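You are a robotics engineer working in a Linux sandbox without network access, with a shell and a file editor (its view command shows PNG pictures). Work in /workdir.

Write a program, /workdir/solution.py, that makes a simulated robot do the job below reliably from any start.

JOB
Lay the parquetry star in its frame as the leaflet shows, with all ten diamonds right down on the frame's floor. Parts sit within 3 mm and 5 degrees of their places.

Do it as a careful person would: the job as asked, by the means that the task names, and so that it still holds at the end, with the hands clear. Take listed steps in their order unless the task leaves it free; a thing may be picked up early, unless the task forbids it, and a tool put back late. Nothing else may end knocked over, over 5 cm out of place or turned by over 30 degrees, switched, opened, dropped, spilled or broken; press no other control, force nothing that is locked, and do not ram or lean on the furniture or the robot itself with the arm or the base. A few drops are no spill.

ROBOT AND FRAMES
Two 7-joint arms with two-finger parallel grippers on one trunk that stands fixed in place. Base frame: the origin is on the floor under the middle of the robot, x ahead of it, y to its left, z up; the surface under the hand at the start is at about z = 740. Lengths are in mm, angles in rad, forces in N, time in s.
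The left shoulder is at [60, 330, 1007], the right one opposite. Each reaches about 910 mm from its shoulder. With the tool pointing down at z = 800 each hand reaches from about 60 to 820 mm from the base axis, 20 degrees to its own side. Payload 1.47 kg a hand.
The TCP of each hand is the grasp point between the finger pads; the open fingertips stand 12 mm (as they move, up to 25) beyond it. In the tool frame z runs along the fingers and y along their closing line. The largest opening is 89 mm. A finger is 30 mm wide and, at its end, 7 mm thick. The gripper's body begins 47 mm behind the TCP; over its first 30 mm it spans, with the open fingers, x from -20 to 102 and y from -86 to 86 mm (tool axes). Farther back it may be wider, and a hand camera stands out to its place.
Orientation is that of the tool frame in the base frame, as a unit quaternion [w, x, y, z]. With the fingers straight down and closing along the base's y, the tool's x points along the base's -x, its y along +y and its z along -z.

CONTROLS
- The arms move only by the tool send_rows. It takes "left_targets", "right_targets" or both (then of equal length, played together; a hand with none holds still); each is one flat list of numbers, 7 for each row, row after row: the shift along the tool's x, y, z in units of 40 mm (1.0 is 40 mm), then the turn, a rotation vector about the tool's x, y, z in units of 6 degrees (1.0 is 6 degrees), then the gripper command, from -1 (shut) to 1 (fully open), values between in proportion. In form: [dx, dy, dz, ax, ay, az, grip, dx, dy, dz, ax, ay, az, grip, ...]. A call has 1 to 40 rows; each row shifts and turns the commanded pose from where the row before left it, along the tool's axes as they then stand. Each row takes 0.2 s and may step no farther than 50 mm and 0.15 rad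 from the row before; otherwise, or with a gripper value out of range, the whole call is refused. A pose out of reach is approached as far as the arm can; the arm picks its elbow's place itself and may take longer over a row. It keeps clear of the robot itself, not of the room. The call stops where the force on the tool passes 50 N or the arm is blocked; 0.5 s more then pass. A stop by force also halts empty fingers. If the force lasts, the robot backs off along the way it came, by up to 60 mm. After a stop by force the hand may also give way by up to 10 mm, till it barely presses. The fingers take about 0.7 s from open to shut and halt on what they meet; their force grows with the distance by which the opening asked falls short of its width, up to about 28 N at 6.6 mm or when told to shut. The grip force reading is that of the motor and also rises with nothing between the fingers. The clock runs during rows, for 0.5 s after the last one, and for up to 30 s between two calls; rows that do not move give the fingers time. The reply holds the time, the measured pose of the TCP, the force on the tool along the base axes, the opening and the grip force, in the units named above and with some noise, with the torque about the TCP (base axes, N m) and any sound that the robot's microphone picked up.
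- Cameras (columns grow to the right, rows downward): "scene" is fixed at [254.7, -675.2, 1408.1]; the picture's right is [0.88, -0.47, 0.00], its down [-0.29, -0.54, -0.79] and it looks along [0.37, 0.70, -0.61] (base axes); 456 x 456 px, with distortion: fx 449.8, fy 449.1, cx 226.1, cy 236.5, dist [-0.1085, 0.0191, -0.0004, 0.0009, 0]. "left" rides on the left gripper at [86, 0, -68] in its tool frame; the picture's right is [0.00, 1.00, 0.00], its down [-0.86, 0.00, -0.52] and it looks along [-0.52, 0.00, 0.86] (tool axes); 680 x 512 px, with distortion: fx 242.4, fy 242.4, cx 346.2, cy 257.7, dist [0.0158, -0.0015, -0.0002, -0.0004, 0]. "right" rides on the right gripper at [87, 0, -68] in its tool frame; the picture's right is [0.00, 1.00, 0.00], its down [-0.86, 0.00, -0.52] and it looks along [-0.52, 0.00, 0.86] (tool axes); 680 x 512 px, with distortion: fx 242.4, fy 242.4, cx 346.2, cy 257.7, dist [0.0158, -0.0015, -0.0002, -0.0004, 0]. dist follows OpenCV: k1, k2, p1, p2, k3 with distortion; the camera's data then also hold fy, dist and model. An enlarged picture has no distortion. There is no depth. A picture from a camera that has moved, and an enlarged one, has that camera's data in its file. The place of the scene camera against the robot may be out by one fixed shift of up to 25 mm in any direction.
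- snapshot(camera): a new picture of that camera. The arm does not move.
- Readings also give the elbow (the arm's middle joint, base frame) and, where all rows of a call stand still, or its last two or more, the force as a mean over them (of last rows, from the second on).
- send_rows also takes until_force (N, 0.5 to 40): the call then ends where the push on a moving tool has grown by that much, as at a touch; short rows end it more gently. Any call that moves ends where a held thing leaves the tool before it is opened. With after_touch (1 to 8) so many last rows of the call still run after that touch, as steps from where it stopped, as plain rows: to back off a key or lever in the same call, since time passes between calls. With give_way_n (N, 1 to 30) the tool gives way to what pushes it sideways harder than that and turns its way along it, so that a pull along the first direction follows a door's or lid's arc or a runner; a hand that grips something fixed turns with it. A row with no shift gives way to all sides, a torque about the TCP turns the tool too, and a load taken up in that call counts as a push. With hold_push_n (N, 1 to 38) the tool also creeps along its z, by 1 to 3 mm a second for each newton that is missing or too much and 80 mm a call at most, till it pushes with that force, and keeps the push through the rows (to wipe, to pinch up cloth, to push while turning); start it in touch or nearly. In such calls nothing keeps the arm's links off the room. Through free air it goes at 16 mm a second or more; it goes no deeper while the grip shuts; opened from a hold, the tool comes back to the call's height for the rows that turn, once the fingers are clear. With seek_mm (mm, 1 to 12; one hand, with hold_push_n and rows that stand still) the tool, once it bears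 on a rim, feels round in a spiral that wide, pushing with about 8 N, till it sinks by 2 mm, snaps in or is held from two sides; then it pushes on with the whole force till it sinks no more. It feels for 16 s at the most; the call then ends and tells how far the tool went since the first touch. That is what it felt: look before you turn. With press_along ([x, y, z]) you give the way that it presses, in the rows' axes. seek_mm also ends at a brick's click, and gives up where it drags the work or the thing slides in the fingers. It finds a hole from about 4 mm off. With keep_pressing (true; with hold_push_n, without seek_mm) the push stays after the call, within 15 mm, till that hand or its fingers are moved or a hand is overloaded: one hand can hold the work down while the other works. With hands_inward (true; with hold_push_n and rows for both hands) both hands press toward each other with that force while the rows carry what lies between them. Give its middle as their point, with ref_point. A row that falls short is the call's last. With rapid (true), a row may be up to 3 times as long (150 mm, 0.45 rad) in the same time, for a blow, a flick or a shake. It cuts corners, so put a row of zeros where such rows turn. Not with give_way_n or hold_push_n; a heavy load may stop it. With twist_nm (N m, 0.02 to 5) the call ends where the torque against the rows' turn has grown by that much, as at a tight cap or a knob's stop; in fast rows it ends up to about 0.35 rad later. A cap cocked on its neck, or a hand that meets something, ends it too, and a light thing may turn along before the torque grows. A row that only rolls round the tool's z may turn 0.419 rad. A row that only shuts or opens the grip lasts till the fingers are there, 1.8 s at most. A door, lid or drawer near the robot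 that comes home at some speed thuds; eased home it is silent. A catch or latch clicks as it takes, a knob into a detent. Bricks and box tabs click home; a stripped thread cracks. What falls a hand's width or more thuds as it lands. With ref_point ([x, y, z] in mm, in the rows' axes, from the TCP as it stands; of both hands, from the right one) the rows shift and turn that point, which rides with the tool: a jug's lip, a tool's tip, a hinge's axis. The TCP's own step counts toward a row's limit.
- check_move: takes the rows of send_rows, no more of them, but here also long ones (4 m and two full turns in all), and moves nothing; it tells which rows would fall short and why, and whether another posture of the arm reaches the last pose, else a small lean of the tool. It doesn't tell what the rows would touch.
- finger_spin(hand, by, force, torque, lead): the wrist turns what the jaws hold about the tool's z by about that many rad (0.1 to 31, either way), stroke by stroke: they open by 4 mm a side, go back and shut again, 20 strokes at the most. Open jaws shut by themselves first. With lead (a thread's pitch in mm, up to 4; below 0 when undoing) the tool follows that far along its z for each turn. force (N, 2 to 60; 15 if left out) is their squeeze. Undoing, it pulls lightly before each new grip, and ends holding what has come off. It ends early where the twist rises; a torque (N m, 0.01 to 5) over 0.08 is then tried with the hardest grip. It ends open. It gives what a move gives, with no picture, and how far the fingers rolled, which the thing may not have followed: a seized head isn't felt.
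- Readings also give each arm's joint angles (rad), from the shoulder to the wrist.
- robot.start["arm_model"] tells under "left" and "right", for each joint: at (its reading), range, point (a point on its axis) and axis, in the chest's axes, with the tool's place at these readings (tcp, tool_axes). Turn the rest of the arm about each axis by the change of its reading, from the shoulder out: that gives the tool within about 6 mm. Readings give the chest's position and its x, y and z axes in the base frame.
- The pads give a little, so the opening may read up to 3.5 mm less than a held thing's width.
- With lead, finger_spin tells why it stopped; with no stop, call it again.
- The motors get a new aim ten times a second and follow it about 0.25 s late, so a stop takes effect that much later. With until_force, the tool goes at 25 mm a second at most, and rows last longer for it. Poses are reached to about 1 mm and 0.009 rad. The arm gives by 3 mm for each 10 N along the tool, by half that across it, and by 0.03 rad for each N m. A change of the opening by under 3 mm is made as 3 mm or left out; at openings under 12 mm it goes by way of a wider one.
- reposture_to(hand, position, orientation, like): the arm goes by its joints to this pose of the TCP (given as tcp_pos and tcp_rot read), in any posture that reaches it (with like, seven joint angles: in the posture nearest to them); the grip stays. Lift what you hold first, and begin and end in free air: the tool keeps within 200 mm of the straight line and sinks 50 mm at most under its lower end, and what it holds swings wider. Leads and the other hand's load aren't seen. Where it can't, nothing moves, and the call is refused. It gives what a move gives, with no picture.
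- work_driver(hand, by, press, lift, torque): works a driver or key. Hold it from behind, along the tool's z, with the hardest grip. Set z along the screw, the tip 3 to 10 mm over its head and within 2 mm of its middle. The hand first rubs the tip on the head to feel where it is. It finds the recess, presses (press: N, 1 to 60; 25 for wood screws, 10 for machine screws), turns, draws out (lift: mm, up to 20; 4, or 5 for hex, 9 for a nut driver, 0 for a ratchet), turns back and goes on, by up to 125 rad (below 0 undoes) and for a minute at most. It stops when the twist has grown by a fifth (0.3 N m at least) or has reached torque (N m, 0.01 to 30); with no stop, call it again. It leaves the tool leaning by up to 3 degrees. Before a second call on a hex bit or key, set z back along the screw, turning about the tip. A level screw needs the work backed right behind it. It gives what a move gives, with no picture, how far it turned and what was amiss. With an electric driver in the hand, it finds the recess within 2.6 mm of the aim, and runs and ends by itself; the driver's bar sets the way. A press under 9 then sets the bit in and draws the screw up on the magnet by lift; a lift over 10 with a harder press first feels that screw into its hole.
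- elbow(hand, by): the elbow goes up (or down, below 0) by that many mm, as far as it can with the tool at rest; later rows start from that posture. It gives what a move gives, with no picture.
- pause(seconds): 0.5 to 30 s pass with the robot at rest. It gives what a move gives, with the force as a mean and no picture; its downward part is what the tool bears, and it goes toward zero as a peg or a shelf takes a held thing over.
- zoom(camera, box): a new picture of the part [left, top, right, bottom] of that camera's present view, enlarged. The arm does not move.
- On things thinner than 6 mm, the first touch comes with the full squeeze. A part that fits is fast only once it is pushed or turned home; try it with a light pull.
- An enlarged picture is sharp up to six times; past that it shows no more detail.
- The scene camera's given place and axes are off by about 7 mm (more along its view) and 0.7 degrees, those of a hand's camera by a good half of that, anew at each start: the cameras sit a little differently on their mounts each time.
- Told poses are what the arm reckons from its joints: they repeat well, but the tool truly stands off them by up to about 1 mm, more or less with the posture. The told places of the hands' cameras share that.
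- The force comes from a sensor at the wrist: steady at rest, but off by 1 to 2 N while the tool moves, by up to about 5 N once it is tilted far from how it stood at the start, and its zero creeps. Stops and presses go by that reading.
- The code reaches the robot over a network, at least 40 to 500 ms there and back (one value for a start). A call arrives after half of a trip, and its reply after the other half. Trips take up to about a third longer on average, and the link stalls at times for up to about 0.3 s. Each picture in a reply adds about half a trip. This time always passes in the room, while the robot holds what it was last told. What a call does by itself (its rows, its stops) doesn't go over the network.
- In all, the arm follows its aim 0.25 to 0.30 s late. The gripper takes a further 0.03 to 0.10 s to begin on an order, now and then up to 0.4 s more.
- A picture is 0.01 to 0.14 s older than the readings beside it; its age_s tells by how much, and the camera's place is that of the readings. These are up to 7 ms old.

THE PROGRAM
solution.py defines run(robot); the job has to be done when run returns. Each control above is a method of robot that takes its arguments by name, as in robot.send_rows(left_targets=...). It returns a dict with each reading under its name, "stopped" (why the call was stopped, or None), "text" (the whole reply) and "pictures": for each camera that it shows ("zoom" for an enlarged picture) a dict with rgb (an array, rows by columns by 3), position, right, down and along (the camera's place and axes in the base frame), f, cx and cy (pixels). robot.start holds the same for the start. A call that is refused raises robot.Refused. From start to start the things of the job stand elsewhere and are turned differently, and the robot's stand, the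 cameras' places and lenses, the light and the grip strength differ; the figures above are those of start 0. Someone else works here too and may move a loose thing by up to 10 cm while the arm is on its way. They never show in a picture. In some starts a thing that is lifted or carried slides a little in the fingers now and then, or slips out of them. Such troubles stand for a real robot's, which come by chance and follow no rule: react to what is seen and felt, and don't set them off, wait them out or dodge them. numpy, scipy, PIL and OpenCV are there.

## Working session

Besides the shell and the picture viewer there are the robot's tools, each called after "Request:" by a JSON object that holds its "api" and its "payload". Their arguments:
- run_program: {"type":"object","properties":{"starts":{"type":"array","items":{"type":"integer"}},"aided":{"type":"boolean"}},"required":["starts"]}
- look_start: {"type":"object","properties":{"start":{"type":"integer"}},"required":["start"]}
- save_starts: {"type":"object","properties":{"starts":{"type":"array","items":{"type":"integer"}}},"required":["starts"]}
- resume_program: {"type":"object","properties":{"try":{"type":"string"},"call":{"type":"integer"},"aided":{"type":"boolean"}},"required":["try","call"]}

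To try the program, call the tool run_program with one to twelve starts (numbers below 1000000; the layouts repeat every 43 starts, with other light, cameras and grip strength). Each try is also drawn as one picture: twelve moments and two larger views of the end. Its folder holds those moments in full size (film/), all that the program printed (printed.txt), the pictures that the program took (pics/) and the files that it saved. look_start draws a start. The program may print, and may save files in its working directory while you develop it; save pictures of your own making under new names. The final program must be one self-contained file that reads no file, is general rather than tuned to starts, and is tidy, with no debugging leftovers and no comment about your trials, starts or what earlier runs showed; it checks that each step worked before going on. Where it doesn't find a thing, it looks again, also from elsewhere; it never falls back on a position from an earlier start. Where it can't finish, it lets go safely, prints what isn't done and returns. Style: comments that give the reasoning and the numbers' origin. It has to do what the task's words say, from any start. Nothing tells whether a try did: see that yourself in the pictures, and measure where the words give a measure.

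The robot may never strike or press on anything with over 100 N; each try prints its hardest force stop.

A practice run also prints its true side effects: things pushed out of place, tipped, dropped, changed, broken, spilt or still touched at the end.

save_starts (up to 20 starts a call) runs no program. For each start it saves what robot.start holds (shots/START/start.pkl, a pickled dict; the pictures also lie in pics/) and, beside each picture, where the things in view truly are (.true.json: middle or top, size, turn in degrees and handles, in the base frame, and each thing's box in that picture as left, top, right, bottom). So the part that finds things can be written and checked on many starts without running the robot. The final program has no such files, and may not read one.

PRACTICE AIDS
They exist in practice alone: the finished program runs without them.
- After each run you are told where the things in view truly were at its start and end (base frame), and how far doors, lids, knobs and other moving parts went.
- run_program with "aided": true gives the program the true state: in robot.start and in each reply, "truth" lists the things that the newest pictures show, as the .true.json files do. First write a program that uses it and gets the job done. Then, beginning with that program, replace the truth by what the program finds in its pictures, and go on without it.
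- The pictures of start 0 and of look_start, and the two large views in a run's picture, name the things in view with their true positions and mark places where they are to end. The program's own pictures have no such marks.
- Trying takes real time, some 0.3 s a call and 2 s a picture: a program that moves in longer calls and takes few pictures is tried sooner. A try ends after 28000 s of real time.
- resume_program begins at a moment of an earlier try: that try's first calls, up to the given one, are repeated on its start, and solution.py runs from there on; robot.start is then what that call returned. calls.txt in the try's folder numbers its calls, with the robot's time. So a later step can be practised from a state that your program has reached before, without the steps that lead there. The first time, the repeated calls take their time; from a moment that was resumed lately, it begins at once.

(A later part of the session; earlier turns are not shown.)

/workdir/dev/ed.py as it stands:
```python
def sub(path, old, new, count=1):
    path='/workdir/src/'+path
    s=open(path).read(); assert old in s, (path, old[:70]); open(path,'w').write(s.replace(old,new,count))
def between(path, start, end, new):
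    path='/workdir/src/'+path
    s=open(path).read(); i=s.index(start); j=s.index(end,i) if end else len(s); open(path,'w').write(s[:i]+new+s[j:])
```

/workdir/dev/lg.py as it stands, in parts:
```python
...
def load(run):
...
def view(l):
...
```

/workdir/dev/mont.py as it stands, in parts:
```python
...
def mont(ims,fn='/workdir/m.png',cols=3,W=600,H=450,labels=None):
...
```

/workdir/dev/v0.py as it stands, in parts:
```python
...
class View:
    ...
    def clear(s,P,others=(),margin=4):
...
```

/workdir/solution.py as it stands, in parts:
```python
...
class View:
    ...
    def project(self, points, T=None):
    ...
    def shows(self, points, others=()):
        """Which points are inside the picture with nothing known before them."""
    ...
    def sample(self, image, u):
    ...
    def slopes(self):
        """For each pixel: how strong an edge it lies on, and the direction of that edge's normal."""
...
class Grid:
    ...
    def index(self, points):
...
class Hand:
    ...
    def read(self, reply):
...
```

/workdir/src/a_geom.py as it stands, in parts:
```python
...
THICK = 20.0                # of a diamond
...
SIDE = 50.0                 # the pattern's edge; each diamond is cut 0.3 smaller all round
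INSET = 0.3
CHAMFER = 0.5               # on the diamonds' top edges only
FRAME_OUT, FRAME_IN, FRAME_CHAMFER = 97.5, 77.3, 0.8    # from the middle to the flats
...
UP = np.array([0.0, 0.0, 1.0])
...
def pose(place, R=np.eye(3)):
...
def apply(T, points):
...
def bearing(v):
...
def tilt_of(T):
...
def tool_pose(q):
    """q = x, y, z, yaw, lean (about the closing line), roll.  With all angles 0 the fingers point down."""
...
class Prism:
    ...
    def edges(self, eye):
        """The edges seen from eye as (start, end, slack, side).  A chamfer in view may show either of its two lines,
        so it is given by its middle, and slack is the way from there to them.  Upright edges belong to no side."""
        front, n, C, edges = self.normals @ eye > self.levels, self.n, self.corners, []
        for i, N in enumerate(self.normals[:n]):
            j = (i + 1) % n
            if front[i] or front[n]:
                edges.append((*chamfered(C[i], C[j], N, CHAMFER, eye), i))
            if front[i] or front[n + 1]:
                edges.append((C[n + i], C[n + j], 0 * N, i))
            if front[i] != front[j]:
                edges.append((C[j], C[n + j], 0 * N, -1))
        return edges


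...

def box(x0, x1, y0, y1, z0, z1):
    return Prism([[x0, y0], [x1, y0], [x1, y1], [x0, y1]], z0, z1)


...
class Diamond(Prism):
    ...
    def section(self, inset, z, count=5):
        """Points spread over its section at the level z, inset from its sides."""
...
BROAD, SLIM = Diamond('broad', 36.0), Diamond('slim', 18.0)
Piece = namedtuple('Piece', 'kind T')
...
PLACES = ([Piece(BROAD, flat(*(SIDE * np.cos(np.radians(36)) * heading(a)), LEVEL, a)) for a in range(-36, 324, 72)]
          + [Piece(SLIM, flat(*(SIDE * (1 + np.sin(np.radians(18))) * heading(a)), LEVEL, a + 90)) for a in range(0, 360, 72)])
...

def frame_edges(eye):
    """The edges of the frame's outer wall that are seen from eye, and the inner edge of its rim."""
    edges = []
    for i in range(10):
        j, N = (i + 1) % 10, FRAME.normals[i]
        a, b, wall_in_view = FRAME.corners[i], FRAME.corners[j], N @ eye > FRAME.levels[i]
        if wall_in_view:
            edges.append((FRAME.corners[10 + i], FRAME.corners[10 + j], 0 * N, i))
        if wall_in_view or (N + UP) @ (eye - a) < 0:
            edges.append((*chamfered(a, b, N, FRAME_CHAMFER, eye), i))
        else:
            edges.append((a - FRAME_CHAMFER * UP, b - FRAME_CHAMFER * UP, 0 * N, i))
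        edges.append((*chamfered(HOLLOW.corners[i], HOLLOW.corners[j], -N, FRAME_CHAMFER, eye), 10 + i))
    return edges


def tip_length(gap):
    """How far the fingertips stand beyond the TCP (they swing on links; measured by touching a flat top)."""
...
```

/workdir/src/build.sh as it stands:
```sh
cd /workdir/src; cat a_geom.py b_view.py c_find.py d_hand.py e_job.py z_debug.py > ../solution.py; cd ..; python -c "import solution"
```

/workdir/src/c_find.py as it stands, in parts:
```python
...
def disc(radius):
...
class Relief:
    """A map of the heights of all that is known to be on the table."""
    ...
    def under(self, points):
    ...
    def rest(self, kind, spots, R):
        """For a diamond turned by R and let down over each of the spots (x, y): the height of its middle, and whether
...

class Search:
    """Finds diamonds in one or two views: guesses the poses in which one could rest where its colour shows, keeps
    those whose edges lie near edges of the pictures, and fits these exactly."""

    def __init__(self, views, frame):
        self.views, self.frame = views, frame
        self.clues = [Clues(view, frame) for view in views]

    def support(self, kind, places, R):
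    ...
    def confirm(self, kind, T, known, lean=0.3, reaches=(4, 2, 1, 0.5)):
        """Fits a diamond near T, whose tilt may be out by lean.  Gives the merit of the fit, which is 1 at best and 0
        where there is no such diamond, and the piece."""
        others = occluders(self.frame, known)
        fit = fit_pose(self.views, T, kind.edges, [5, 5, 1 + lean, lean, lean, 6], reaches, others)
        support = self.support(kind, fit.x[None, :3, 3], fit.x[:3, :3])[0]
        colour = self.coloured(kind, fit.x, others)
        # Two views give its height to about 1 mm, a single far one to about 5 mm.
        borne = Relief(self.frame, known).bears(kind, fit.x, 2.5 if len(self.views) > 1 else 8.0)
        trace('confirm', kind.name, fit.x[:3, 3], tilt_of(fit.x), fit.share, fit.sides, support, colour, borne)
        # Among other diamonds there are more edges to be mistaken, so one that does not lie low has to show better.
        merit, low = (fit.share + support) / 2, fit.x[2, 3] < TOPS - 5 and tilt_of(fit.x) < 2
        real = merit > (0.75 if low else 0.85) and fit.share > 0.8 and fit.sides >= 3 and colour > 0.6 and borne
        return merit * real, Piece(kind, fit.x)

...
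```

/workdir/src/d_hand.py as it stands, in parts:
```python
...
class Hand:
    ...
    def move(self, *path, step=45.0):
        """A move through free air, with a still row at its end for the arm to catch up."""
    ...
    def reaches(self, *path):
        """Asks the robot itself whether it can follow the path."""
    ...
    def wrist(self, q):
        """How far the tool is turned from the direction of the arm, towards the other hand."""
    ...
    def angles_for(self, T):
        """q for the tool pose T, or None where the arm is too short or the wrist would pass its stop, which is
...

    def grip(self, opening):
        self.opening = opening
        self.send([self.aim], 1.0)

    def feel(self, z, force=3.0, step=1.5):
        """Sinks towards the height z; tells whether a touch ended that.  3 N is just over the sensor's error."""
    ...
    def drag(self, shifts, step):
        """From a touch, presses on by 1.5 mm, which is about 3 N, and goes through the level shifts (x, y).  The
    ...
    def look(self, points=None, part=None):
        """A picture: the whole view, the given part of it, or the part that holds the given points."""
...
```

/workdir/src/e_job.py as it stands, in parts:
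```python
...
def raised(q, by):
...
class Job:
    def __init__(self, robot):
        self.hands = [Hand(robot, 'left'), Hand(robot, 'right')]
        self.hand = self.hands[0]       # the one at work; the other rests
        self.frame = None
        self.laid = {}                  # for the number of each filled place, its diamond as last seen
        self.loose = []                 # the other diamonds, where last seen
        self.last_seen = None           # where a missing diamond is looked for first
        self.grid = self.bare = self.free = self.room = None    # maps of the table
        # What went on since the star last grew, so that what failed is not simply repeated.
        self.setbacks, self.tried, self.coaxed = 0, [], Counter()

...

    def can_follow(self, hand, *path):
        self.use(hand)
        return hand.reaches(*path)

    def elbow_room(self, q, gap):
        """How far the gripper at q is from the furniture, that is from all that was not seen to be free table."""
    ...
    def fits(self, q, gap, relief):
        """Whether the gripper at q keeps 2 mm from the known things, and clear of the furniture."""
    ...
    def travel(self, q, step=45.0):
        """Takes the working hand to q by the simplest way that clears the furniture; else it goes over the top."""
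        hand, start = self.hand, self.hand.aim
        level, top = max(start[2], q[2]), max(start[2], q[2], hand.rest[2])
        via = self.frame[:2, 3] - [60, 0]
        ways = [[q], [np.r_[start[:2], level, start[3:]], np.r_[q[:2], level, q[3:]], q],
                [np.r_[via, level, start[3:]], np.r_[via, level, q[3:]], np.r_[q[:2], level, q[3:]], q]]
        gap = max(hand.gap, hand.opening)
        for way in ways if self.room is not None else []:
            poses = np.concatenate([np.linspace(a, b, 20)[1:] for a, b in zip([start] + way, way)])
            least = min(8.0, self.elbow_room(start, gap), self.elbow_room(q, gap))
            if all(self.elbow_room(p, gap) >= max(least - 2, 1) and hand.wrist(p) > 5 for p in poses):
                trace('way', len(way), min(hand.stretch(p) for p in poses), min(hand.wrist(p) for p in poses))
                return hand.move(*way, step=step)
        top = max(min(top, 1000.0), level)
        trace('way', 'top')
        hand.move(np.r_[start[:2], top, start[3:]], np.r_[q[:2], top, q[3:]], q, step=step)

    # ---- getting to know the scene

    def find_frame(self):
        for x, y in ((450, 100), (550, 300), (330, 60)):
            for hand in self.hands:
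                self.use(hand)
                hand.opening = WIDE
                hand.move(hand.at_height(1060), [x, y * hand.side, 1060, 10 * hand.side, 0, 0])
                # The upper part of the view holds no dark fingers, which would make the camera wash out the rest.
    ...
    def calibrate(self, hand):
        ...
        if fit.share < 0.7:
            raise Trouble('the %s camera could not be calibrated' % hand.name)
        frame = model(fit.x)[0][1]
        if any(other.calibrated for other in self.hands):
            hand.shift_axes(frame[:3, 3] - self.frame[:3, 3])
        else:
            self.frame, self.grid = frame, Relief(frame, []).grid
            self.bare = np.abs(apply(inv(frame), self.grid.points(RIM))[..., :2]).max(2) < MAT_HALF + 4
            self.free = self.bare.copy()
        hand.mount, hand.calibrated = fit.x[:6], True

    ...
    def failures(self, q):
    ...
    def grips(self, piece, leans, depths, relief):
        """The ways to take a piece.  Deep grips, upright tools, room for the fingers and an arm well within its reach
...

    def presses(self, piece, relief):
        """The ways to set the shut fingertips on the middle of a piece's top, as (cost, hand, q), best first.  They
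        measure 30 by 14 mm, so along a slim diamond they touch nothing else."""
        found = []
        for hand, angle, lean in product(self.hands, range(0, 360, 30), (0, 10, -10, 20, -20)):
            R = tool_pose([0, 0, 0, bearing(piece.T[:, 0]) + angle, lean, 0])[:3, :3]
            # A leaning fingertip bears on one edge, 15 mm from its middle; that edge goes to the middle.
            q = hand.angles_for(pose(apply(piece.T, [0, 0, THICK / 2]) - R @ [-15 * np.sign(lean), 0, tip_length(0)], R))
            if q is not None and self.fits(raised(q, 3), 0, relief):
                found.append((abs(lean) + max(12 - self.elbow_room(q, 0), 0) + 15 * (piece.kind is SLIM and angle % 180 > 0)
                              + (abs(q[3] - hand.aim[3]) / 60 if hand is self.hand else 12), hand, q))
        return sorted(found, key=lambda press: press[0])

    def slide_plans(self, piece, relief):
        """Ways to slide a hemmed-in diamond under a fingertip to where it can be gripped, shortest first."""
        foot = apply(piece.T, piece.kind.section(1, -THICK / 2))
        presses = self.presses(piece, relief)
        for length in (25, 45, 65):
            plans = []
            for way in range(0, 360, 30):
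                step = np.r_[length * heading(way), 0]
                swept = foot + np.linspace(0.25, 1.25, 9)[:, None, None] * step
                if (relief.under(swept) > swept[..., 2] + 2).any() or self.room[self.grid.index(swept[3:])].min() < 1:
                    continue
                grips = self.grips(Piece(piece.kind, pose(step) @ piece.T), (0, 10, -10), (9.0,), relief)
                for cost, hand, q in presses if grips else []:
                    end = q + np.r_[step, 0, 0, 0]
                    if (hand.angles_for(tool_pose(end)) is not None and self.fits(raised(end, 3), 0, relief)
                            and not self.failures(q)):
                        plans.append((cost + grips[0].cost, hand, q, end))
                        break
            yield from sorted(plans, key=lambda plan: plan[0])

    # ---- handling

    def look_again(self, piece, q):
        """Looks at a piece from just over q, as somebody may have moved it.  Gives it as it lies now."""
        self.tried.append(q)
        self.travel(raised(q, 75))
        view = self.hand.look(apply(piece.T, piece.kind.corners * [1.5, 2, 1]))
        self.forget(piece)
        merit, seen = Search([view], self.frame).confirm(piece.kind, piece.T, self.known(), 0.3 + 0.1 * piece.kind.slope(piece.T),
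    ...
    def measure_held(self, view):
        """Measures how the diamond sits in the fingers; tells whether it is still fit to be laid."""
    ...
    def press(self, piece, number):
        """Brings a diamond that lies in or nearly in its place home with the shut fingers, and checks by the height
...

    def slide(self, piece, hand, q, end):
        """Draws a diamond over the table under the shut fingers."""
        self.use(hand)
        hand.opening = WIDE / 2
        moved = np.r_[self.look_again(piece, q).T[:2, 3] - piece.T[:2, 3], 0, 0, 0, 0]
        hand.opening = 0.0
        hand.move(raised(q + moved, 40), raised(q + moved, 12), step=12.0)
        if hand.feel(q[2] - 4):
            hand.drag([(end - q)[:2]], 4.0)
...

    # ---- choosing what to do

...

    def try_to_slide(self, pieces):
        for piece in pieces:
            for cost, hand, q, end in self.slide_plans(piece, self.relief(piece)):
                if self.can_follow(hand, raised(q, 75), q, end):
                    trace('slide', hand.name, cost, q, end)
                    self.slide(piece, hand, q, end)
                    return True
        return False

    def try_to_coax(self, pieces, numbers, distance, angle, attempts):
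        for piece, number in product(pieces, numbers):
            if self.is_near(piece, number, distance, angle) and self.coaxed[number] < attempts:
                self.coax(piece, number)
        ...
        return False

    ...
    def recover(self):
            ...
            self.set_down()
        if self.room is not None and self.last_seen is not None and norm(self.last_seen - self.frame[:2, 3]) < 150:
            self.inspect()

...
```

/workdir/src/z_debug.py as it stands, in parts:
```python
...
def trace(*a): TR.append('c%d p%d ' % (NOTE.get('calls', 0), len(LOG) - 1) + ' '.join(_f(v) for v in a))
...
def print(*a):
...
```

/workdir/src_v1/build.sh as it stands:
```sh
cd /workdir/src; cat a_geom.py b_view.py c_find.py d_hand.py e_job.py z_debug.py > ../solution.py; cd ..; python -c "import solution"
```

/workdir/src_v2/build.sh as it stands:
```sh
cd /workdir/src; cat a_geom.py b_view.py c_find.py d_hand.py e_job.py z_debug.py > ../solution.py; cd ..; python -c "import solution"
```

```bash
cd /workdir && PYTHONPATH=dev python - <<'EOF'
from ed import *
sub('c_find.py',"fit.share > 0.8 and fit.sides >= 3 and colour","fit.share > 0.8 and fit.sides >= 2 + low and colour")
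sub('d_hand.py','''    def grip(self, opening):''','''    def up_to(self, q, z):
        """q raised to the height z, or as near to it as the arm reaches."""
        while z > q[2] and self.stretch(np.r_[q[:2], z, q[3:]]) < 8:
            z -= 5
        return np.r_[q[:2], max(z, q[2]), q[3:]]

    def grip(self, opening):''')
between('e_job.py','''        hand = self.hand
        rise = hand.at_height''','    def can_follow','''        self.hand.move(self.hand.up_to(self.hand.aim, self.hand.rest[2]), self.hand.rest)

''')
between('e_job.py','        hand, start = self.hand, self.hand.aim\n        level','    # ---- getting to know','''        hand, start = self.hand, self.hand.aim
        level, via = max(start[2], q[2]), self.frame[:2, 3] - [60, 0]
        rise, fall = hand.up_to(start, level), hand.up_to(q, level)
        ways = [[q], [rise, fall, q], [np.r_[via, level, start[3:]], np.r_[via, level, q[3:]], fall, q]]
        gap = hand.gap if hand.held else hand.opening
        room = max(min(8.0, self.elbow_room(start, gap), self.elbow_room(q, gap)) - 2, 1)
        stretch = min(4.0, hand.stretch(start), hand.stretch(q)) - 1
        for way in ways:
            poses = np.concatenate([np.linspace(a, b, 20)[1:] for a, b in zip([start] + way, way)])
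            if all(self.elbow_room(p, gap) >= room and hand.stretch(p) > stretch and hand.wrist(p) > 5 for p in poses):
                trace('way', len(way), min(hand.stretch(p) for p in poses), min(hand.wrist(p) for p in poses))
                return hand.move(*way, step=step)
        trace('way', 'top')
        hand.move(*(hand.up_to(p, max(level, hand.rest[2])) for p in (start, q)), q, step=step)

''')
sub('e_job.py','''            self.free = self.bare.copy()
''','''            self.free, self.room = self.bare.copy(), np.zeros(self.grid.shape)
''')
sub('e_job.py','''        if self.room is not None and self.last_seen is not None and''','''        if hand.calibrated and self.last_seen is not None and''')
between('e_job.py','    def presses(','    # ---- handling','''    def presses(self, piece, relief):
        """The ways to set the shut fingertips on a piece, over its middle, as (cost, hand, q), best first.  They
        measure 30 by 14 mm, so along a slim diamond they touch nothing else."""
        (kind, T), found = piece, []
        top = T[:3, 3] + UP / (kind.normals @ T[2, :3] / kind.levels).max()
        for hand, angle, lean in product(self.hands, range(0, 360, 30), (0, 10, -10, 20, -20)):
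            R = tool_pose([0, 0, 0, bearing(T[:, 0]) + angle, lean, 0])[:3, :3]
            # A leaning fingertip bears on one edge, 15 mm from its middle; that edge goes to the middle.
            q = hand.angles_for(pose(top - R @ [-15 * np.sign(lean), 0, tip_length(0)], R))
            if q is not None and self.fits(raised(q, 3), 0, relief):
                found.append((abs(lean) + max(12 - self.elbow_room(q, 0), 0) + 15 * (kind is SLIM and angle % 180 > 0)
                              + max(12 - hand.stretch(raised(q, 45)), 0) + 8 * self.failures(q)
                              + (abs(q[3] - hand.aim[3]) / 60 if hand is self.hand else 12), hand, q))
        return sorted(found, key=lambda press: press[0])

    def slide_path(self, piece, hand, q, relief):
        """The shortest path, in steps of 10 mm, along which a fingertip at q can draw a hemmed-in diamond to where it
        can be gripped, as shifts (x, y); or None.  It cannot climb even the mat's edge."""
        kind, T = piece
        foot = apply(T, kind.section(-2, -THICK / 2, 9))
        paths, queue, handy = {(0, 0): []}, [(0, 0)], set()
        for last in queue:
            ground = np.maximum(relief.under(foot[:, :2] + last), foot[:, 2])
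            for step in sorted(product((-10, 0, 10), repeat=2), key=norm):
                shift = (last[0] + step[0], last[1] + step[1])
                end = q + np.r_[shift, 3, 0, 0, 0]
                if (shift in paths or norm(shift) > 170 or (relief.under(foot[:, :2] + shift) > ground + 1).any()
                        or hand.angles_for(tool_pose(end)) is None or not self.fits(end, 0, relief)):
                    continue
                paths[shift] = paths[last] + [shift]
                queue.append(shift)
                # It may lag behind the fingertip, so it goes one step farther than needed.
                if self.grips(Piece(kind, pose([*shift, 0]) @ T), (0, 10, -10), (9.0,), relief):
                    if last in handy:
                        return paths[shift]
                    handy.add(shift)
        return None

''')
between('e_job.py','    def slide(self','    # ---- choosing','''    def slide(self, piece, q, path):
        """Draws a diamond over the table under the shut fingers."""
        hand = self.hand
        hand.opening = 0.0
        q = q + np.r_[self.look_again(piece, q).T[:2, 3] - piece.T[:2, 3], 0, 0, 0, 0]
        hand.move(raised(q, 16), step=12.0)
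        if hand.feel(q[2] - 4):
            hand.drag(path, 4.0)
        hand.move(raised(hand.aim, 45), step=15.0)
        self.last_seen = hand.q[:2]

''')
between('e_job.py','    def try_to_slide(','    def try_to_coax','''    def try_to_slide(self, pieces):
        for piece in pieces:
            relief = self.relief(piece)
            for cost, hand, q in self.presses(piece, relief)[:6]:
                path = self.slide_path(piece, hand, q, relief)
                if path and self.can_follow(hand, raised(q, 75), q, q + np.r_[path[-1], 0, 0, 0, 0]):
                    trace('slide', hand.name, cost, q, path)
                    self.slide(piece, q, path)
                    return True
        return False

''')
EOF
grep -n "room" src/e_job.py | head -30; grep -n "def look_down" -A16 src/e_job.py
```

```text
47:        self.grid = self.bare = self.free = self.room = None    # maps of the table
86:    def elbow_room(self, q, gap):
89:        return self.room[self.grid.index(points[points[:, 2] < HIGH])].min(initial=100.0)
95:        return (relief.under(around) < around[..., 2] - 1).all() and self.elbow_room(q, gap) > 2
104:        room = max(min(8.0, self.elbow_room(start, gap), self.elbow_room(q, gap)) - 2, 1)
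108:            if all(self.elbow_room(p, gap) >= room and hand.stretch(p) > stretch and hand.wrist(p) > 5 for p in poses):
164:            self.free, self.room = self.bare.copy(), np.zeros(self.grid.shape)
214:        self.room = ndimage.distance_transform_edt(furniture == 0) * self.grid.cell
293:        """The ways to take a piece.  Deep grips, upright tools, room for the fingers and an arm well within its reach
313:                             + max(20 - hand.stretch(q), 0) / 4 + max(15 - self.elbow_room(q, width + extra), 0) / 2
331:            if q is not None and self.elbow_room(q, piece.kind.width + 10) > 2:
344:        spots = spots[(taken[self.grid.index(spots)] > 62) & (self.room[self.grid.index(spots)] > 60)]
360:            raise Trouble('there is no room to set a diamond down')
373:                found.append((abs(lean) + max(12 - self.elbow_room(q, 0), 0) + 15 * (kind is SLIM and angle % 180 > 0)
452:            self.room[norm(self.grid.xy - T[:2, 3], axis=2) < 70] = 10
175:    def look_down(self, middle, half, z, yaw=15.0):
176-        """A picture of the table within half of middle, by the nearer hand, from the height z."""
177-        if abs(middle[1]) > 130:
178-            self.use(self.hands[int(middle[1] < 0)])
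179-        hand = self.hand
180-        # The fingers hide what lies more than 40 degrees ahead of the camera, which is 86 mm behind the TCP.
181-        q = np.r_[middle, z, 0, 0, 0]
182-        q[3] = bearing(middle - hand.shoulder[:2]) + yaw * hand.side
183-        q[:2] -= (0.3 * (z - TABLE) - 45) * heading(q[3])
184-        while hand.stretch(q) < 15:
185-            q[:2] += 10 * heading(bearing(hand.shoulder[:2] - q[:2]))
186-        hand.opening = WIDE
187-        self.travel(q)
188-        return hand.look([[*(middle + np.multiply(half, [a, b])), TABLE] for a in (-1, 1) for b in (-1, 1)])
189-
190-    def pick_out(self, search, seeds, fallen=True):
191-        """Brings the loose diamonds up to date with what a search sees over the seeds."""
```

```bash
cd /workdir && sh src/build.sh && cd dev && cat > t12.py <<'EOF'
from lg import *
import time
from scipy import ndimage
L,N=load('018_start2'); l=L[54]
class R: start={h+k:v for h in('left','right') for k,v in (('_tcp_rot',[0,0,1,0]),('_tcp_pos',[400,0,1000]),('_finger_gap',88),('_force',[0,0,0]))}
j=S.Job(R); j.frame=l['frame']; j.grid=S.Relief(j.frame,[]).grid; j.laid={n:S.Piece(S.PLACES[n].kind,T) for n,T in l['laid'].items()}
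fu=cv2.morphologyEx((~N['free']).astype(np.uint8),cv2.MORPH_OPEN,S.disc(6)); j.room=ndimage.distance_transform_edt(fu==0)*2
p=S.Piece(S.SLIM,l['loose'][0][1]); print(p.T[:3,3],S.tilt_of(p.T)); rel=j.relief()
for c,h,q in j.presses(p,rel)[:6]:
    t=time.time(); print(round(c,1),h.name,q,j.slide_path(p,h,q,rel),round(time.time()-t,1))
EOF
python t12.py; python mkres.py 014_start2 31
```

```text
[708.73  -8.72 751.45] 0.1727820737370261
19.9 left [708.88 -19.26 788.09  90.84  10.     0.  ] [(0, 10), (0, 20), (0, 30), (0, 40), (0, 50), (0, 60)] 0.1
21.5 left [708.81 -14.47 789.51  90.84  20.     0.  ] [(0, 10), (0, 20), (0, 30), (0, 40), (0, 50), (0, 60)] 0.1
24.0 right [708.57   1.81 788.09 -89.16  10.    -0.  ] [(0, -10), (0, -20), (0, -30), (0, -40), (0, -50), (0, -60), (0, -70), (0, -80), (0, -90)] 0.2
25.0 left [719.26  -8.57 788.09   0.84 -10.     0.  ] [(0, 10), (0, 20), (0, 30), (0, 40), (0, 50), (0, 60)] 0.1
32 right [708.64  -2.97 789.51 -89.16  20.    -0.  ] [(0, 10), (0, 20), (0, 30), (0, 40), (0, 50), (0, 60)] 0.2
35.0 left [714.48  -8.64 789.51   0.84 -20.     0.  ] [(0, 10), (0, 20), (0, 30), (0, 40), (0, 50), (0, 60)] 0.3
['c202']
```

Request:
{"api": "resume_program", "payload": {"try": "014_start2", "call": 202, "aided": true}}

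```text
start 2: the program ran to its end; ended at 347 s after 0 calls; force stops 0; side effects: none; picture: runs/019_start2/film.png
truly, at the start (base frame, mm): broad diamond middle [473.0, 123.0, 750.0], turned -83.0 degrees; broad diamond middle [424.0, 231.0, 750.0], turned -121.0 degrees; broad diamond middle [581.0, 147.0, 750.0], turned -105.0 degrees; broad diamond middle [712.0, 133.0, 750.0], turned -100.0 degrees; broad diamond middle [683.0, 259.0, 750.0], turned -114.0 degrees; slim diamond middle [495.0, -235.0, 750.0], turned -83.0 degrees; slim diamond middle [502.0, -320.0, 750.0], turned -108.0 degrees; slim diamond middle [625.0, -278.0, 750.0], turned -86.0 degrees; slim diamond middle [685.0, -224.0, 750.0], turned -104.0 degrees; slim diamond middle [682.0, -369.0, 750.0], turned -102.0 degrees; brass finial middle [488.0, 490.0, 895.0], turned -180.0 degrees; top rail middle [600.0, 490.0, 868.0], turned 180.0 degrees; ten-sided frame middle [585.0, -50.0, 752.0], turned -90.0 degrees; spindle middle [534.0, 490.0, 816.0], turned -180.0 degrees; spindle middle [578.0, 490.0, 816.0], turned 180.0 degrees; spindle middle [622.0, 490.0, 816.0], turned 180.0 degrees
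truly, at the end (base frame, mm): broad diamond middle [618.0, -26.0, 761.0], turned -54.0 degrees; broad diamond middle [619.0, -73.0, 761.0], turned -126.0 degrees; broad diamond middle [572.0, -11.0, 761.0], turned -162.0 degrees; broad diamond middle [574.0, -89.0, 761.0], turned -19.0 degrees; broad diamond middle [545.0, -50.0, 761.0], turned -90.0 degrees; slim diamond middle [670.0, -27.0, 775.0], turned -115.0 degrees; slim diamond middle [502.0, -320.0, 750.0], turned -108.0 degrees; slim diamond middle [625.0, -278.0, 750.0], turned -86.0 degrees; slim diamond middle [685.0, -224.0, 750.0], turned -104.0 degrees; slim diamond middle [682.0, -369.0, 750.0], turned -102.0 degrees; ten-sided frame middle [585.0, -50.0, 752.0], turned -90.0 degrees; brass finial middle [488.0, 490.0, 895.0], turned -180.0 degrees; spindle middle [534.0, 490.0, 816.0], turned -180.0 degrees; top rail middle [600.0, 490.0, 868.0], turned 180.0 degrees; parquetry leaflet middle [880.0, 94.0, 873.0], turned -91.0 degrees; spindle middle [578.0, 490.0, 816.0], turned 180.0 degrees
Traceback (most recent call last):
  File "solution.py", line 1589, in run
    _run(_Spy(robot))
    ~~~~^^^^^^^^^^^^^
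  File "solution.py", line 1518, in run
    job = Job(robot)
  File "solution.py", line 1610, in _j
    self.survey_side(self.hand.side); self.survey_side(-self.hand.side); self.inspect()
    ~~~~~~~~~~~~~~~~^^^^^^^^^^^^^^^^
  File "solution.py", line 993, in survey_side
    self.take_in(self.look_down(middle, (260, 230), 1060, 15 + shift / 4 + 12 * (self.setbacks % 3)), bool(shift))
                 ~~~~~~~~~~~~~~^^^^^^^^^^^^^^^^^^^^^^^^^^^^^^^^^^^^^^^^^^^^^^^^^^^^^^^^^^^^^^^^^^^^^
  File "solution.py", line 961, in look_down
    self.travel(q)
    ~~~~~~~~~~~^^^
  File "solution.py", line 878, in travel
    room = max(min(8.0, self.elbow_room(start, gap), self.elbow_room(q, gap)) - 2, 1)
                        ~~~~~~~~~~~~~~~^^^^^^^^^^^^
  File "solution.py", line 863, in elbow_room
    return self.room[self.grid.index(points[points[:, 2] < HIGH])].min(initial=100.0)
           ~~~~~~~~~^^^^^^^^^^^^^^^^^^^^^^^^^^^^^^^^^^^^^^^^^^^^^^
TypeError: 'NoneType' object is not subscriptable
```

```bash
cd /workdir/dev && sed -i "s/self.free = self.bare.copy()$/self.free = self.bare.copy(); self.room = np.zeros(self.grid.shape)/" mkres.py && cat > /tmp/x1.py <<'EOF'
_sd = Job.set_down
def _sd2(self, *a):
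    h = self.hand
    if h.gap < 24:
        P = apply(h.T @ h.held.T, h.held.kind.corners)
        h.look(P); h.look(part=[290, 215, 403, 300]); h.look(part=[290, 140, 403, 225])
    r = _sd(self, *a)
    return r
Job.set_down = _sd2
_lg = Job.let_go
def _lg2(self):
    if self.hand.gap < 24: self.hand.look()
    return _lg(self)
Job.let_go = _lg2
EOF
python mkres.py 014_start2 31 0.0 /tmp/x1.py
```

```text
['c202']
```

Request:
{"api": "resume_program", "payload": {"try": "014_start2", "call": 202, "aided": true}}

```text
start 2: the program ran to its end; ended at 649 s after 184 calls; force stops 0; side effects: none; picture: runs/020_start2/film.png
truly, at the start (base frame, mm): broad diamond middle [473.0, 123.0, 750.0], turned -83.0 degrees; broad diamond middle [424.0, 231.0, 750.0], turned -121.0 degrees; broad diamond middle [581.0, 147.0, 750.0], turned -105.0 degrees; broad diamond middle [712.0, 133.0, 750.0], turned -100.0 degrees; broad diamond middle [683.0, 259.0, 750.0], turned -114.0 degrees; slim diamond middle [495.0, -235.0, 750.0], turned -83.0 degrees; slim diamond middle [502.0, -320.0, 750.0], turned -108.0 degrees; slim diamond middle [625.0, -278.0, 750.0], turned -86.0 degrees; slim diamond middle [685.0, -224.0, 750.0], turned -104.0 degrees; slim diamond middle [682.0, -369.0, 750.0], turned -102.0 degrees; brass finial middle [488.0, 490.0, 895.0], turned -180.0 degrees; top rail middle [600.0, 490.0, 868.0], turned 180.0 degrees; ten-sided frame middle [585.0, -50.0, 752.0], turned -90.0 degrees; spindle middle [534.0, 490.0, 816.0], turned -180.0 degrees; spindle middle [578.0, 490.0, 816.0], turned 180.0 degrees; spindle middle [622.0, 490.0, 816.0], turned 180.0 degrees
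truly, at the end (base frame, mm): broad diamond middle [618.0, -26.0, 761.0], turned -55.0 degrees; broad diamond middle [618.0, -74.0, 761.0], turned -126.0 degrees; broad diamond middle [573.0, -11.0, 761.0], turned -162.0 degrees; broad diamond middle [572.0, -88.0, 761.0], turned -18.0 degrees; broad diamond middle [545.0, -50.0, 761.0], turned -90.0 degrees; slim diamond middle [650.0, -51.0, 761.0], turned -180.0 degrees; slim diamond middle [606.0, 12.0, 761.0], turned -108.0 degrees; slim diamond middle [533.0, -11.0, 761.0], turned -36.0 degrees; slim diamond middle [532.0, -88.0, 761.0], turned -144.0 degrees; slim diamond middle [605.0, -112.0, 761.0], turned -73.0 degrees; brass finial middle [488.0, 490.0, 895.0], turned -180.0 degrees; spindle middle [534.0, 490.0, 816.0], turned -180.0 degrees; drawer front middle [535.0, -465.0, 808.0], turned 0.0 degrees; top rail middle [600.0, 490.0, 868.0], turned 180.0 degrees; spindle middle [578.0, 490.0, 816.0], turned 180.0 degrees; divider middle [595.0, -465.0, 800.0], turned 0.0 degrees
The star is laid.
```

```bash
cd /workdir && grep -v "confirm\| inspect \| frame " runs/020_start2/trace.txt | cut -c1-170 | head -22; cd dev; python lg.py 020_start2 5 6 7 8; python - <<'EOF'
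from lg import *
L,N=load('020_start2')
for i in (4,8,9,10): print(L[i]['tag'],[t for t in L[i]['truth'] if 'slim' in t['name']][:1])
EOF
```

```text
c0 p-1 way top
c2 p0 loose ((slim [684.0 -224.0 749.0] 0) (slim [501.0 -321.0 751.0] 0) (slim [624.0 -278.0 750.0] 0) (slim [683.0 -369.0 749.0] 0))
c3 p0 way 1 162.12 16.65
c5 p1 loose ((slim [684.0 -224.0 749.0] 0) (slim [501.0 -321.0 751.0] 0) (slim [624.0 -278.0 750.0] 0) (slim [683.0 -369.0 749.0] 0))
c5 p1 way 1 62.12 17.43
c7 p2 way 1 50.43 31.08
c9 p3 loose ((slim [684.0 -224.0 749.0] 0) (slim [501.0 -321.0 751.0] 0) (slim [624.0 -278.0 750.0] 0) (slim [683.0 -369.0 749.0] 0) (slim [670.0 -27.0 774.0] 89))
c10 p3 fetch 5 left 24.87 [669.3 -27.1 804.6 65.8 -0.1 0.7] 89.29
c10 p3 way 1 9.64 96.18
c15 p4 gripped 19.90 [0.8 1.2 0.2 0.2 0.0 0.2] 9.00
c20 p7 way 1 17.31 96.92
c23 p7 set_down [0.8 -0.1 -0.6 -0.0 0.1 -0.1]
c26 p8 way 3 22.65 15.70
c28 p9 loose ((slim [684.0 -224.0 749.0] 0) (slim [501.0 -321.0 751.0] 0) (slim [624.0 -278.0 750.0] 0) (slim [683.0 -369.0 749.0] 0) (slim [383.0 -17.0 750.0] 0))
c29 p9 lay 5 left 9.13 [383.3 -17.4 778.3 71.9 0.0 0.1] [650.0 -49.8 789.5 72.3 0.0 0.0]
c29 p9 way 1 227.63 21.13
c34 p10 gripped 28.80 [-0.0 0.3 0.5 0.3 0.1 0.2] 6.50
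c35 p10 way 1 19.30 105.02
c37 p11 held [-0.7 0.1 1.1 0.0 -1.2 -0.0] 1.00 4
c37 p11 held [-0.4 0.2 0.3 0.0 -0.0 0.1] 1.00 4
c44 p11 settled [-0.0 0.5 0.8 0.1 -0.1 0.2] [-0.1 0.3 0.0]
c45 p11 down 5 False [-0.7 -0.7 7.2 0.1 -0.1 0.2] 6.23 [0.2 0.2 0.1]
look_again [{'name': 'slim diamond', 'centre': [670.0, -27.0, 775.0], 'size': [30.0, 93.0, 20.0], 'yaw': -115.0, 'tilt': 90, 'foot_top_z': [747.0, 804.0]}]
_lg2 [{'name': 'slim diamond', 'centre': [376.0, -14.0, 757.0], 'size': [30.0, 93.0, 20.0], 'yaw': -174.0, 'tilt': 136, 'foot_top_z': [730.0, 784.0]}]
<lambda> [{'name': 'slim diamond', 'centre': [384.0, -17.0, 750.0], 'size': [30.0, 93.0, 20.0], 'yaw': 180.0, 'tilt': 180, 'foot_top_z': [740.0, 760.0]}]
look_again [{'name': 'slim diamond', 'centre': [384.0, -17.0, 750.0], 'size': [30.0, 93.0, 20.0], 'yaw': 180.0, 'tilt': 180, 'foot_top_z': [740.0, 760.0]}]
```

View /workdir/m.png

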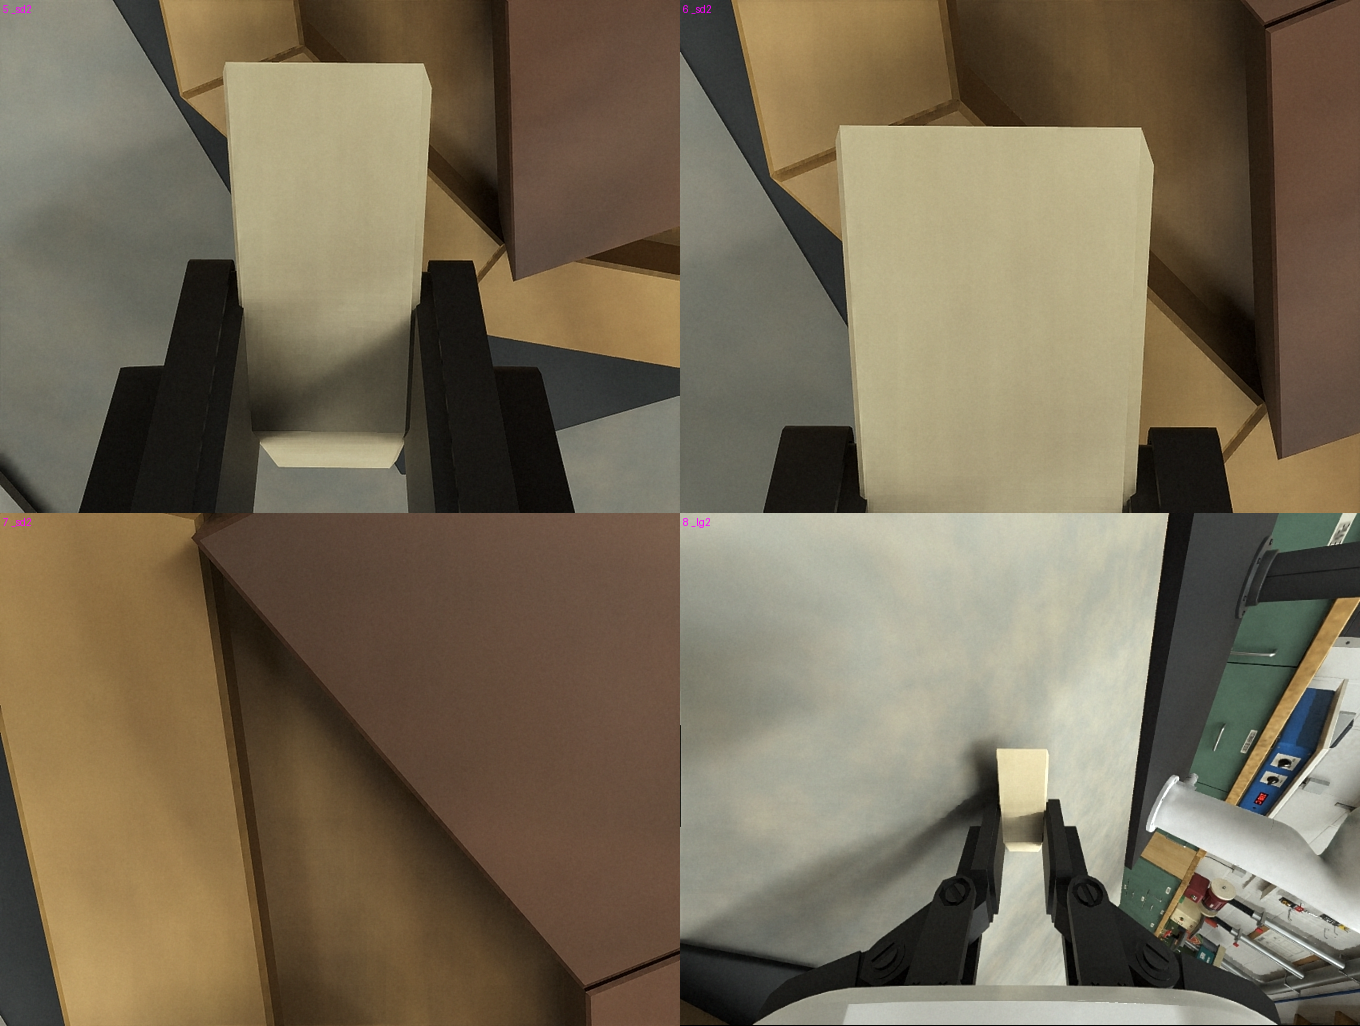

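```bash
cd /workdir/dev && cat > t13.py <<'EOF'
from lg import *
L,N=load('020_start2')
im=L[6]['pic']['rgb']; print(im.shape,L[6]['pic']['f'])
a=cv2.resize(im[110:200,145:205],None,fx=7,fy=7,interpolation=cv2.INTER_CUBIC); b=cv2.resize(im[110:200,430:490],None,fx=7,fy=7,interpolation=cv2.INTER_CUBIC)
l=L[10]; c=L[10]['pic']['rgb']; d=L[4+9]['pic']['rgb'] if L[13]['tag']=='look_again' else L[14]['pic']['rgb']
mont([np.hstack([a,b]),c,d,L[11]['pic']['rgb']],cols=2,W=680,H=512)
g=im.astype(float).mean(2)
for r in (180,):
    print(np.round(g[r:r+6,152:176].mean(0))); print(np.round(g[r:r+6,452:480].mean(0)))
EOF
python t13.py
```

```text
(513, 680, 3) 1460.2
[119. 120. 118. 119. 120. 116. 133. 142. 138. 141. 135. 149. 177. 171. 173. 173. 170. 168. 168. 169. 169. 167. 165. 166.]
[174. 174. 172. 173. 171. 169. 170. 168. 167. 167. 168. 169. 169. 169. 169. 170. 170. 169. 169. 171. 183.  77.  69.  79.  82.  83.  85.  84.]
```

View /workdir/m.png

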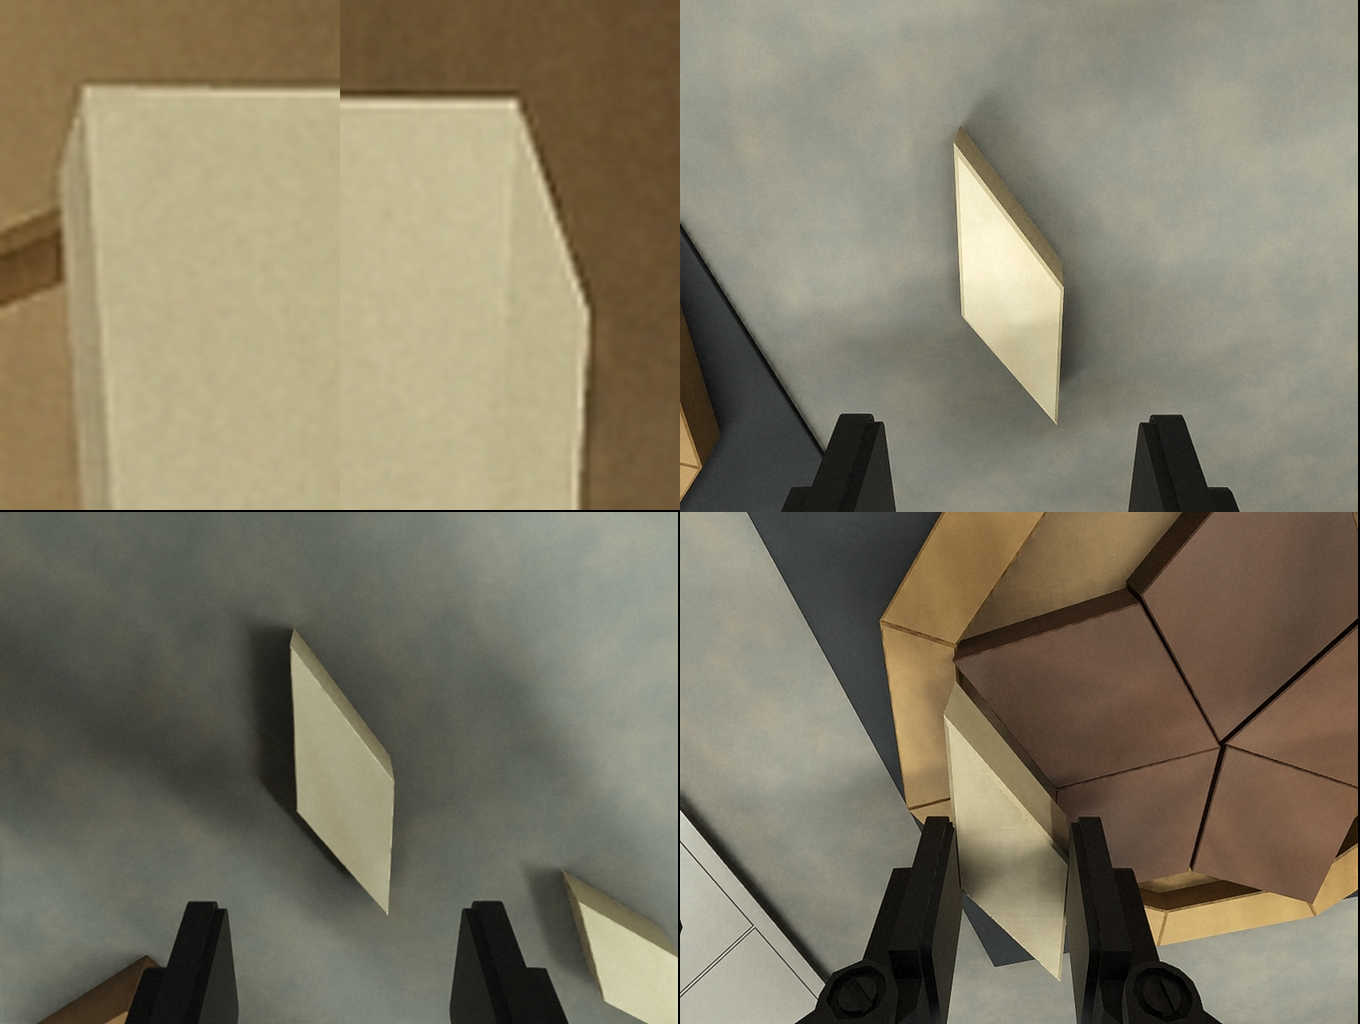

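```bash
cd /workdir && cat dev/th.py | head -30; cp solution.py /tmp/sol_old.py; PYTHONPATH=dev python - <<'EOF'
from ed import *
sub('a_geom.py',"CHAMFER = 0.5               # on the diamonds' top edges only","TOP_CHAMFER, FOOT_CHAMFER = 0.4, 0.8")
between('a_geom.py','''        """The edges seen from eye as (start''','def box(','''        """The edges of a diamond that are seen from eye, as (start, end, slack, side); upright ones have no side."""
        front, n, C, edges = self.normals @ eye > self.levels, self.n, self.corners, []
        for i, N in enumerate(self.normals[:n]):
            j = (i + 1) % n
            if front[i] or front[n]:
                edges.append((*chamfered(C[i], C[j], N, UP, TOP_CHAMFER, eye), i))
            if front[i] or front[n + 1]:
                edges.append((*chamfered(C[n + i], C[n + j], N, -UP, FOOT_CHAMFER, eye), i))
            if front[i] != front[j]:
                edges.append((C[j], C[n + j], 0 * N, -1))
        return edges


def chamfered(a, b, first, second, size, eye):
    """How the edge a-b between two faces with these normals shows.  A chamfer in view may show either of its two
    lines, so it is given by its middle, with the way from there to them as slack."""
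    if (first + second) @ (eye - a) > 0:
        back, slack = size * (first + second) / 2, size * (first - second) / 2
    else:
        back, slack = size * (second if (first - second) @ (eye - a) > 0 else first), np.zeros(3)
    return a - back, b - back, slack


''')
sub('c_find.py','''class Search:''','''def upside_down(view, kind, T):
    """Whether the diamond at T, seen edge-on and much enlarged, has its flat faces the other way round.  Its foot is
    chamfered more widely than its top, which shows best at the two ends of the tip next to the camera."""
    strength, direction = view.slopes()
    x, y, _ = np.sign(apply(inv(T), view.eye))
    tip = np.array([x * kind.long, 0, 0])
    along = (np.array([0, y * kind.short, 0]) - tip) / SIDE
    shifts = np.indices((81, 81)).reshape(2, -1).T[:, None] - 40      # 40 px are about 2.5 mm

    def match(z, size):
        end, face = tip + z * (THICK / 2 - size) * UP, tip * (1 - 2 * size / kind.width) + z * THICK / 2 * UP
        score = 0
        for line in ((end, end - 4 * z * UP), (end, face), (end, end + 6 * along), (face, face + 4 * along)):
            a, b = view.project(apply(T, line))
            across = np.maximum(np.cos(2 * (direction - np.arctan2(a[0] - b[0], b[1] - a[1]))), 0) ** 2
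            score += view.sample((np.tanh(strength / 0.2) * across).astype(np.float32), np.linspace(a, b, 20) + shifts).mean(1)
        return score.max()

    trace('faces', match(1, FOOT_CHAMFER), match(-1, TOP_CHAMFER), match(1, TOP_CHAMFER), match(-1, FOOT_CHAMFER))
    return match(1, FOOT_CHAMFER) + match(-1, TOP_CHAMFER) > match(1, TOP_CHAMFER) + match(-1, FOOT_CHAMFER)


class Search:''')
s=open('src/a_geom.py').read(); i=s.index('def frame_edges'); print(s[i:i+900])
EOF
```

```text
from lg import *
K={'broad':S.BROAD,'slim':S.SLIM}
class H: pass
for run in sys.argv[1:]:
  L,N=load(run)
  for i,l in enumerate(L):
    if l['tag']=='lay':
        j=S.Job.__new__(S.Job); j.hand=H(); j.hand.T=l['T']; j.hand.gap=l['gap']; j.hand.held=S.Piece(K[l['held'][0]],l['held'][1])
        S.TR.clear(); r=j.measure_held(view(l)); print(i,l['held'][0],r,' | '.join(t[12:] for t in S.TR))
def frame_edges(eye):
    """The edges of the frame's outer wall that are seen from eye, and the inner edge of its rim."""
    edges = []
    for i in range(10):
        j, N = (i + 1) % 10, FRAME.normals[i]
        a, b, wall_in_view = FRAME.corners[i], FRAME.corners[j], N @ eye > FRAME.levels[i]
        if wall_in_view:
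            edges.append((FRAME.corners[10 + i], FRAME.corners[10 + j], 0 * N, i))
        if wall_in_view or (N + UP) @ (eye - a) < 0:
            edges.append((*chamfered(a, b, N, FRAME_CHAMFER, eye), i))
        else:
            edges.append((a - FRAME_CHAMFER * UP, b - FRAME_CHAMFER * UP, 0 * N, i))
        edges.append((*chamfered(HOLLOW.corners[i], HOLLOW.corners[j], -N, FRAME_CHAMFER, eye), 10 + i))
    return edges


def tip_length(gap):
    """How far the fingertips stand beyond the TCP (they swing on links; measured by touching a flat top)."""
    return np.i
```

```bash
cd /workdir && PYTHONPATH=dev python - <<'EOF'
from ed import *
sub('a_geom.py',"chamfered(a, b, N, FRAME_CHAMFER, eye)","chamfered(a, b, N, UP, FRAME_CHAMFER, eye)")
sub('a_geom.py',"HOLLOW.corners[j], -N, FRAME_CHAMFER, eye)","HOLLOW.corners[j], -N, UP, FRAME_CHAMFER, eye)")
EOF
cd dev; cat > t14.py <<'EOF'
from lg import *
K={'broad':S.BROAD,'slim':S.SLIM}
class H: pass
import re
R={'broad':[],'slim':[]}
for run in sys.argv[1:]:
  L,N=load(run)
  for i,l in enumerate(L):
    if l['tag']=='lay':
        j=S.Job.__new__(S.Job); j.hand=H(); j.hand.T=l['T']; j.hand.gap=l['gap']; j.hand.held=S.Piece(K[l['held'][0]],l['held'][1])
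        S.TR.clear(); r=j.measure_held(view(l))
        v=[[float(x) for x in re.findall(r'-?\d+\.\d+',t)] for t in S.TR]
        if len(v)==2 and abs(v[0][2])<1.8: R[l['held'][0]].append(v[0]+v[1])
for k,v in R.items(): v=np.array(v); print(k,len(v),'\n',v.mean(0),'\n',v.std(0))
EOF
RUNS="014_start1 014_start3 014_start4 014_start6 014_start7 020_start2"; python t14.py $RUNS; sh ../src/build.sh; python t14.py $RUNS; python - <<'EOF'
from lg import *
L,N=load('020_start2')
for i in (5,6):
    l=L[i]; T=l['T']@l['held'][1]; S.TR.clear(); print(S.upside_down(view(l),S.SLIM,T),S.TR)
EOF
```

```text
broad 18 
 [-0.41 -0.04 -0.24  0.16  1.44  0.2   0.99 -0.46 -0.1   0.21  0.    0.09  0.58  0.99] 
 [0.72 0.69 0.34 0.19 0.38 0.3  0.02 0.71 0.74 0.16 0.   0.07 0.53 0.01]
slim 17 
 [-0.35  0.25  0.54  0.09 -0.94 -0.18  1.   -0.25  0.25  0.11  0.01 -0.06 -0.11  1.  ] 
 [0.63 0.55 0.37 0.16 0.33 0.27 0.01 0.63 0.55 0.15 0.03 0.05 0.23 0.01]
broad 21 
 [ 0.03 -0.03  0.14  0.03 -0.01  0.23  0.98  0.04 -0.03  0.15  0.    0.04  0.23  0.99] 
 [0.9  0.67 0.33 0.1  0.33 0.43 0.04 0.85 0.67 0.23 0.02 0.07 0.42 0.02]
slim 17 
 [ 0.09  0.28  0.13  0.08 -0.51 -0.08  1.    0.14  0.28 -0.02  0.01 -0.06 -0.05  1.  ] 
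 [0.59 0.54 0.35 0.13 0.28 0.21 0.01 0.61 0.56 0.17 0.03 0.05 0.23 0.01]
True ['c0 p-1 faces 3.27 3.53 2.81 2.68']
True ['c0 p-1 faces 3.14 3.66 2.59 2.39']
```

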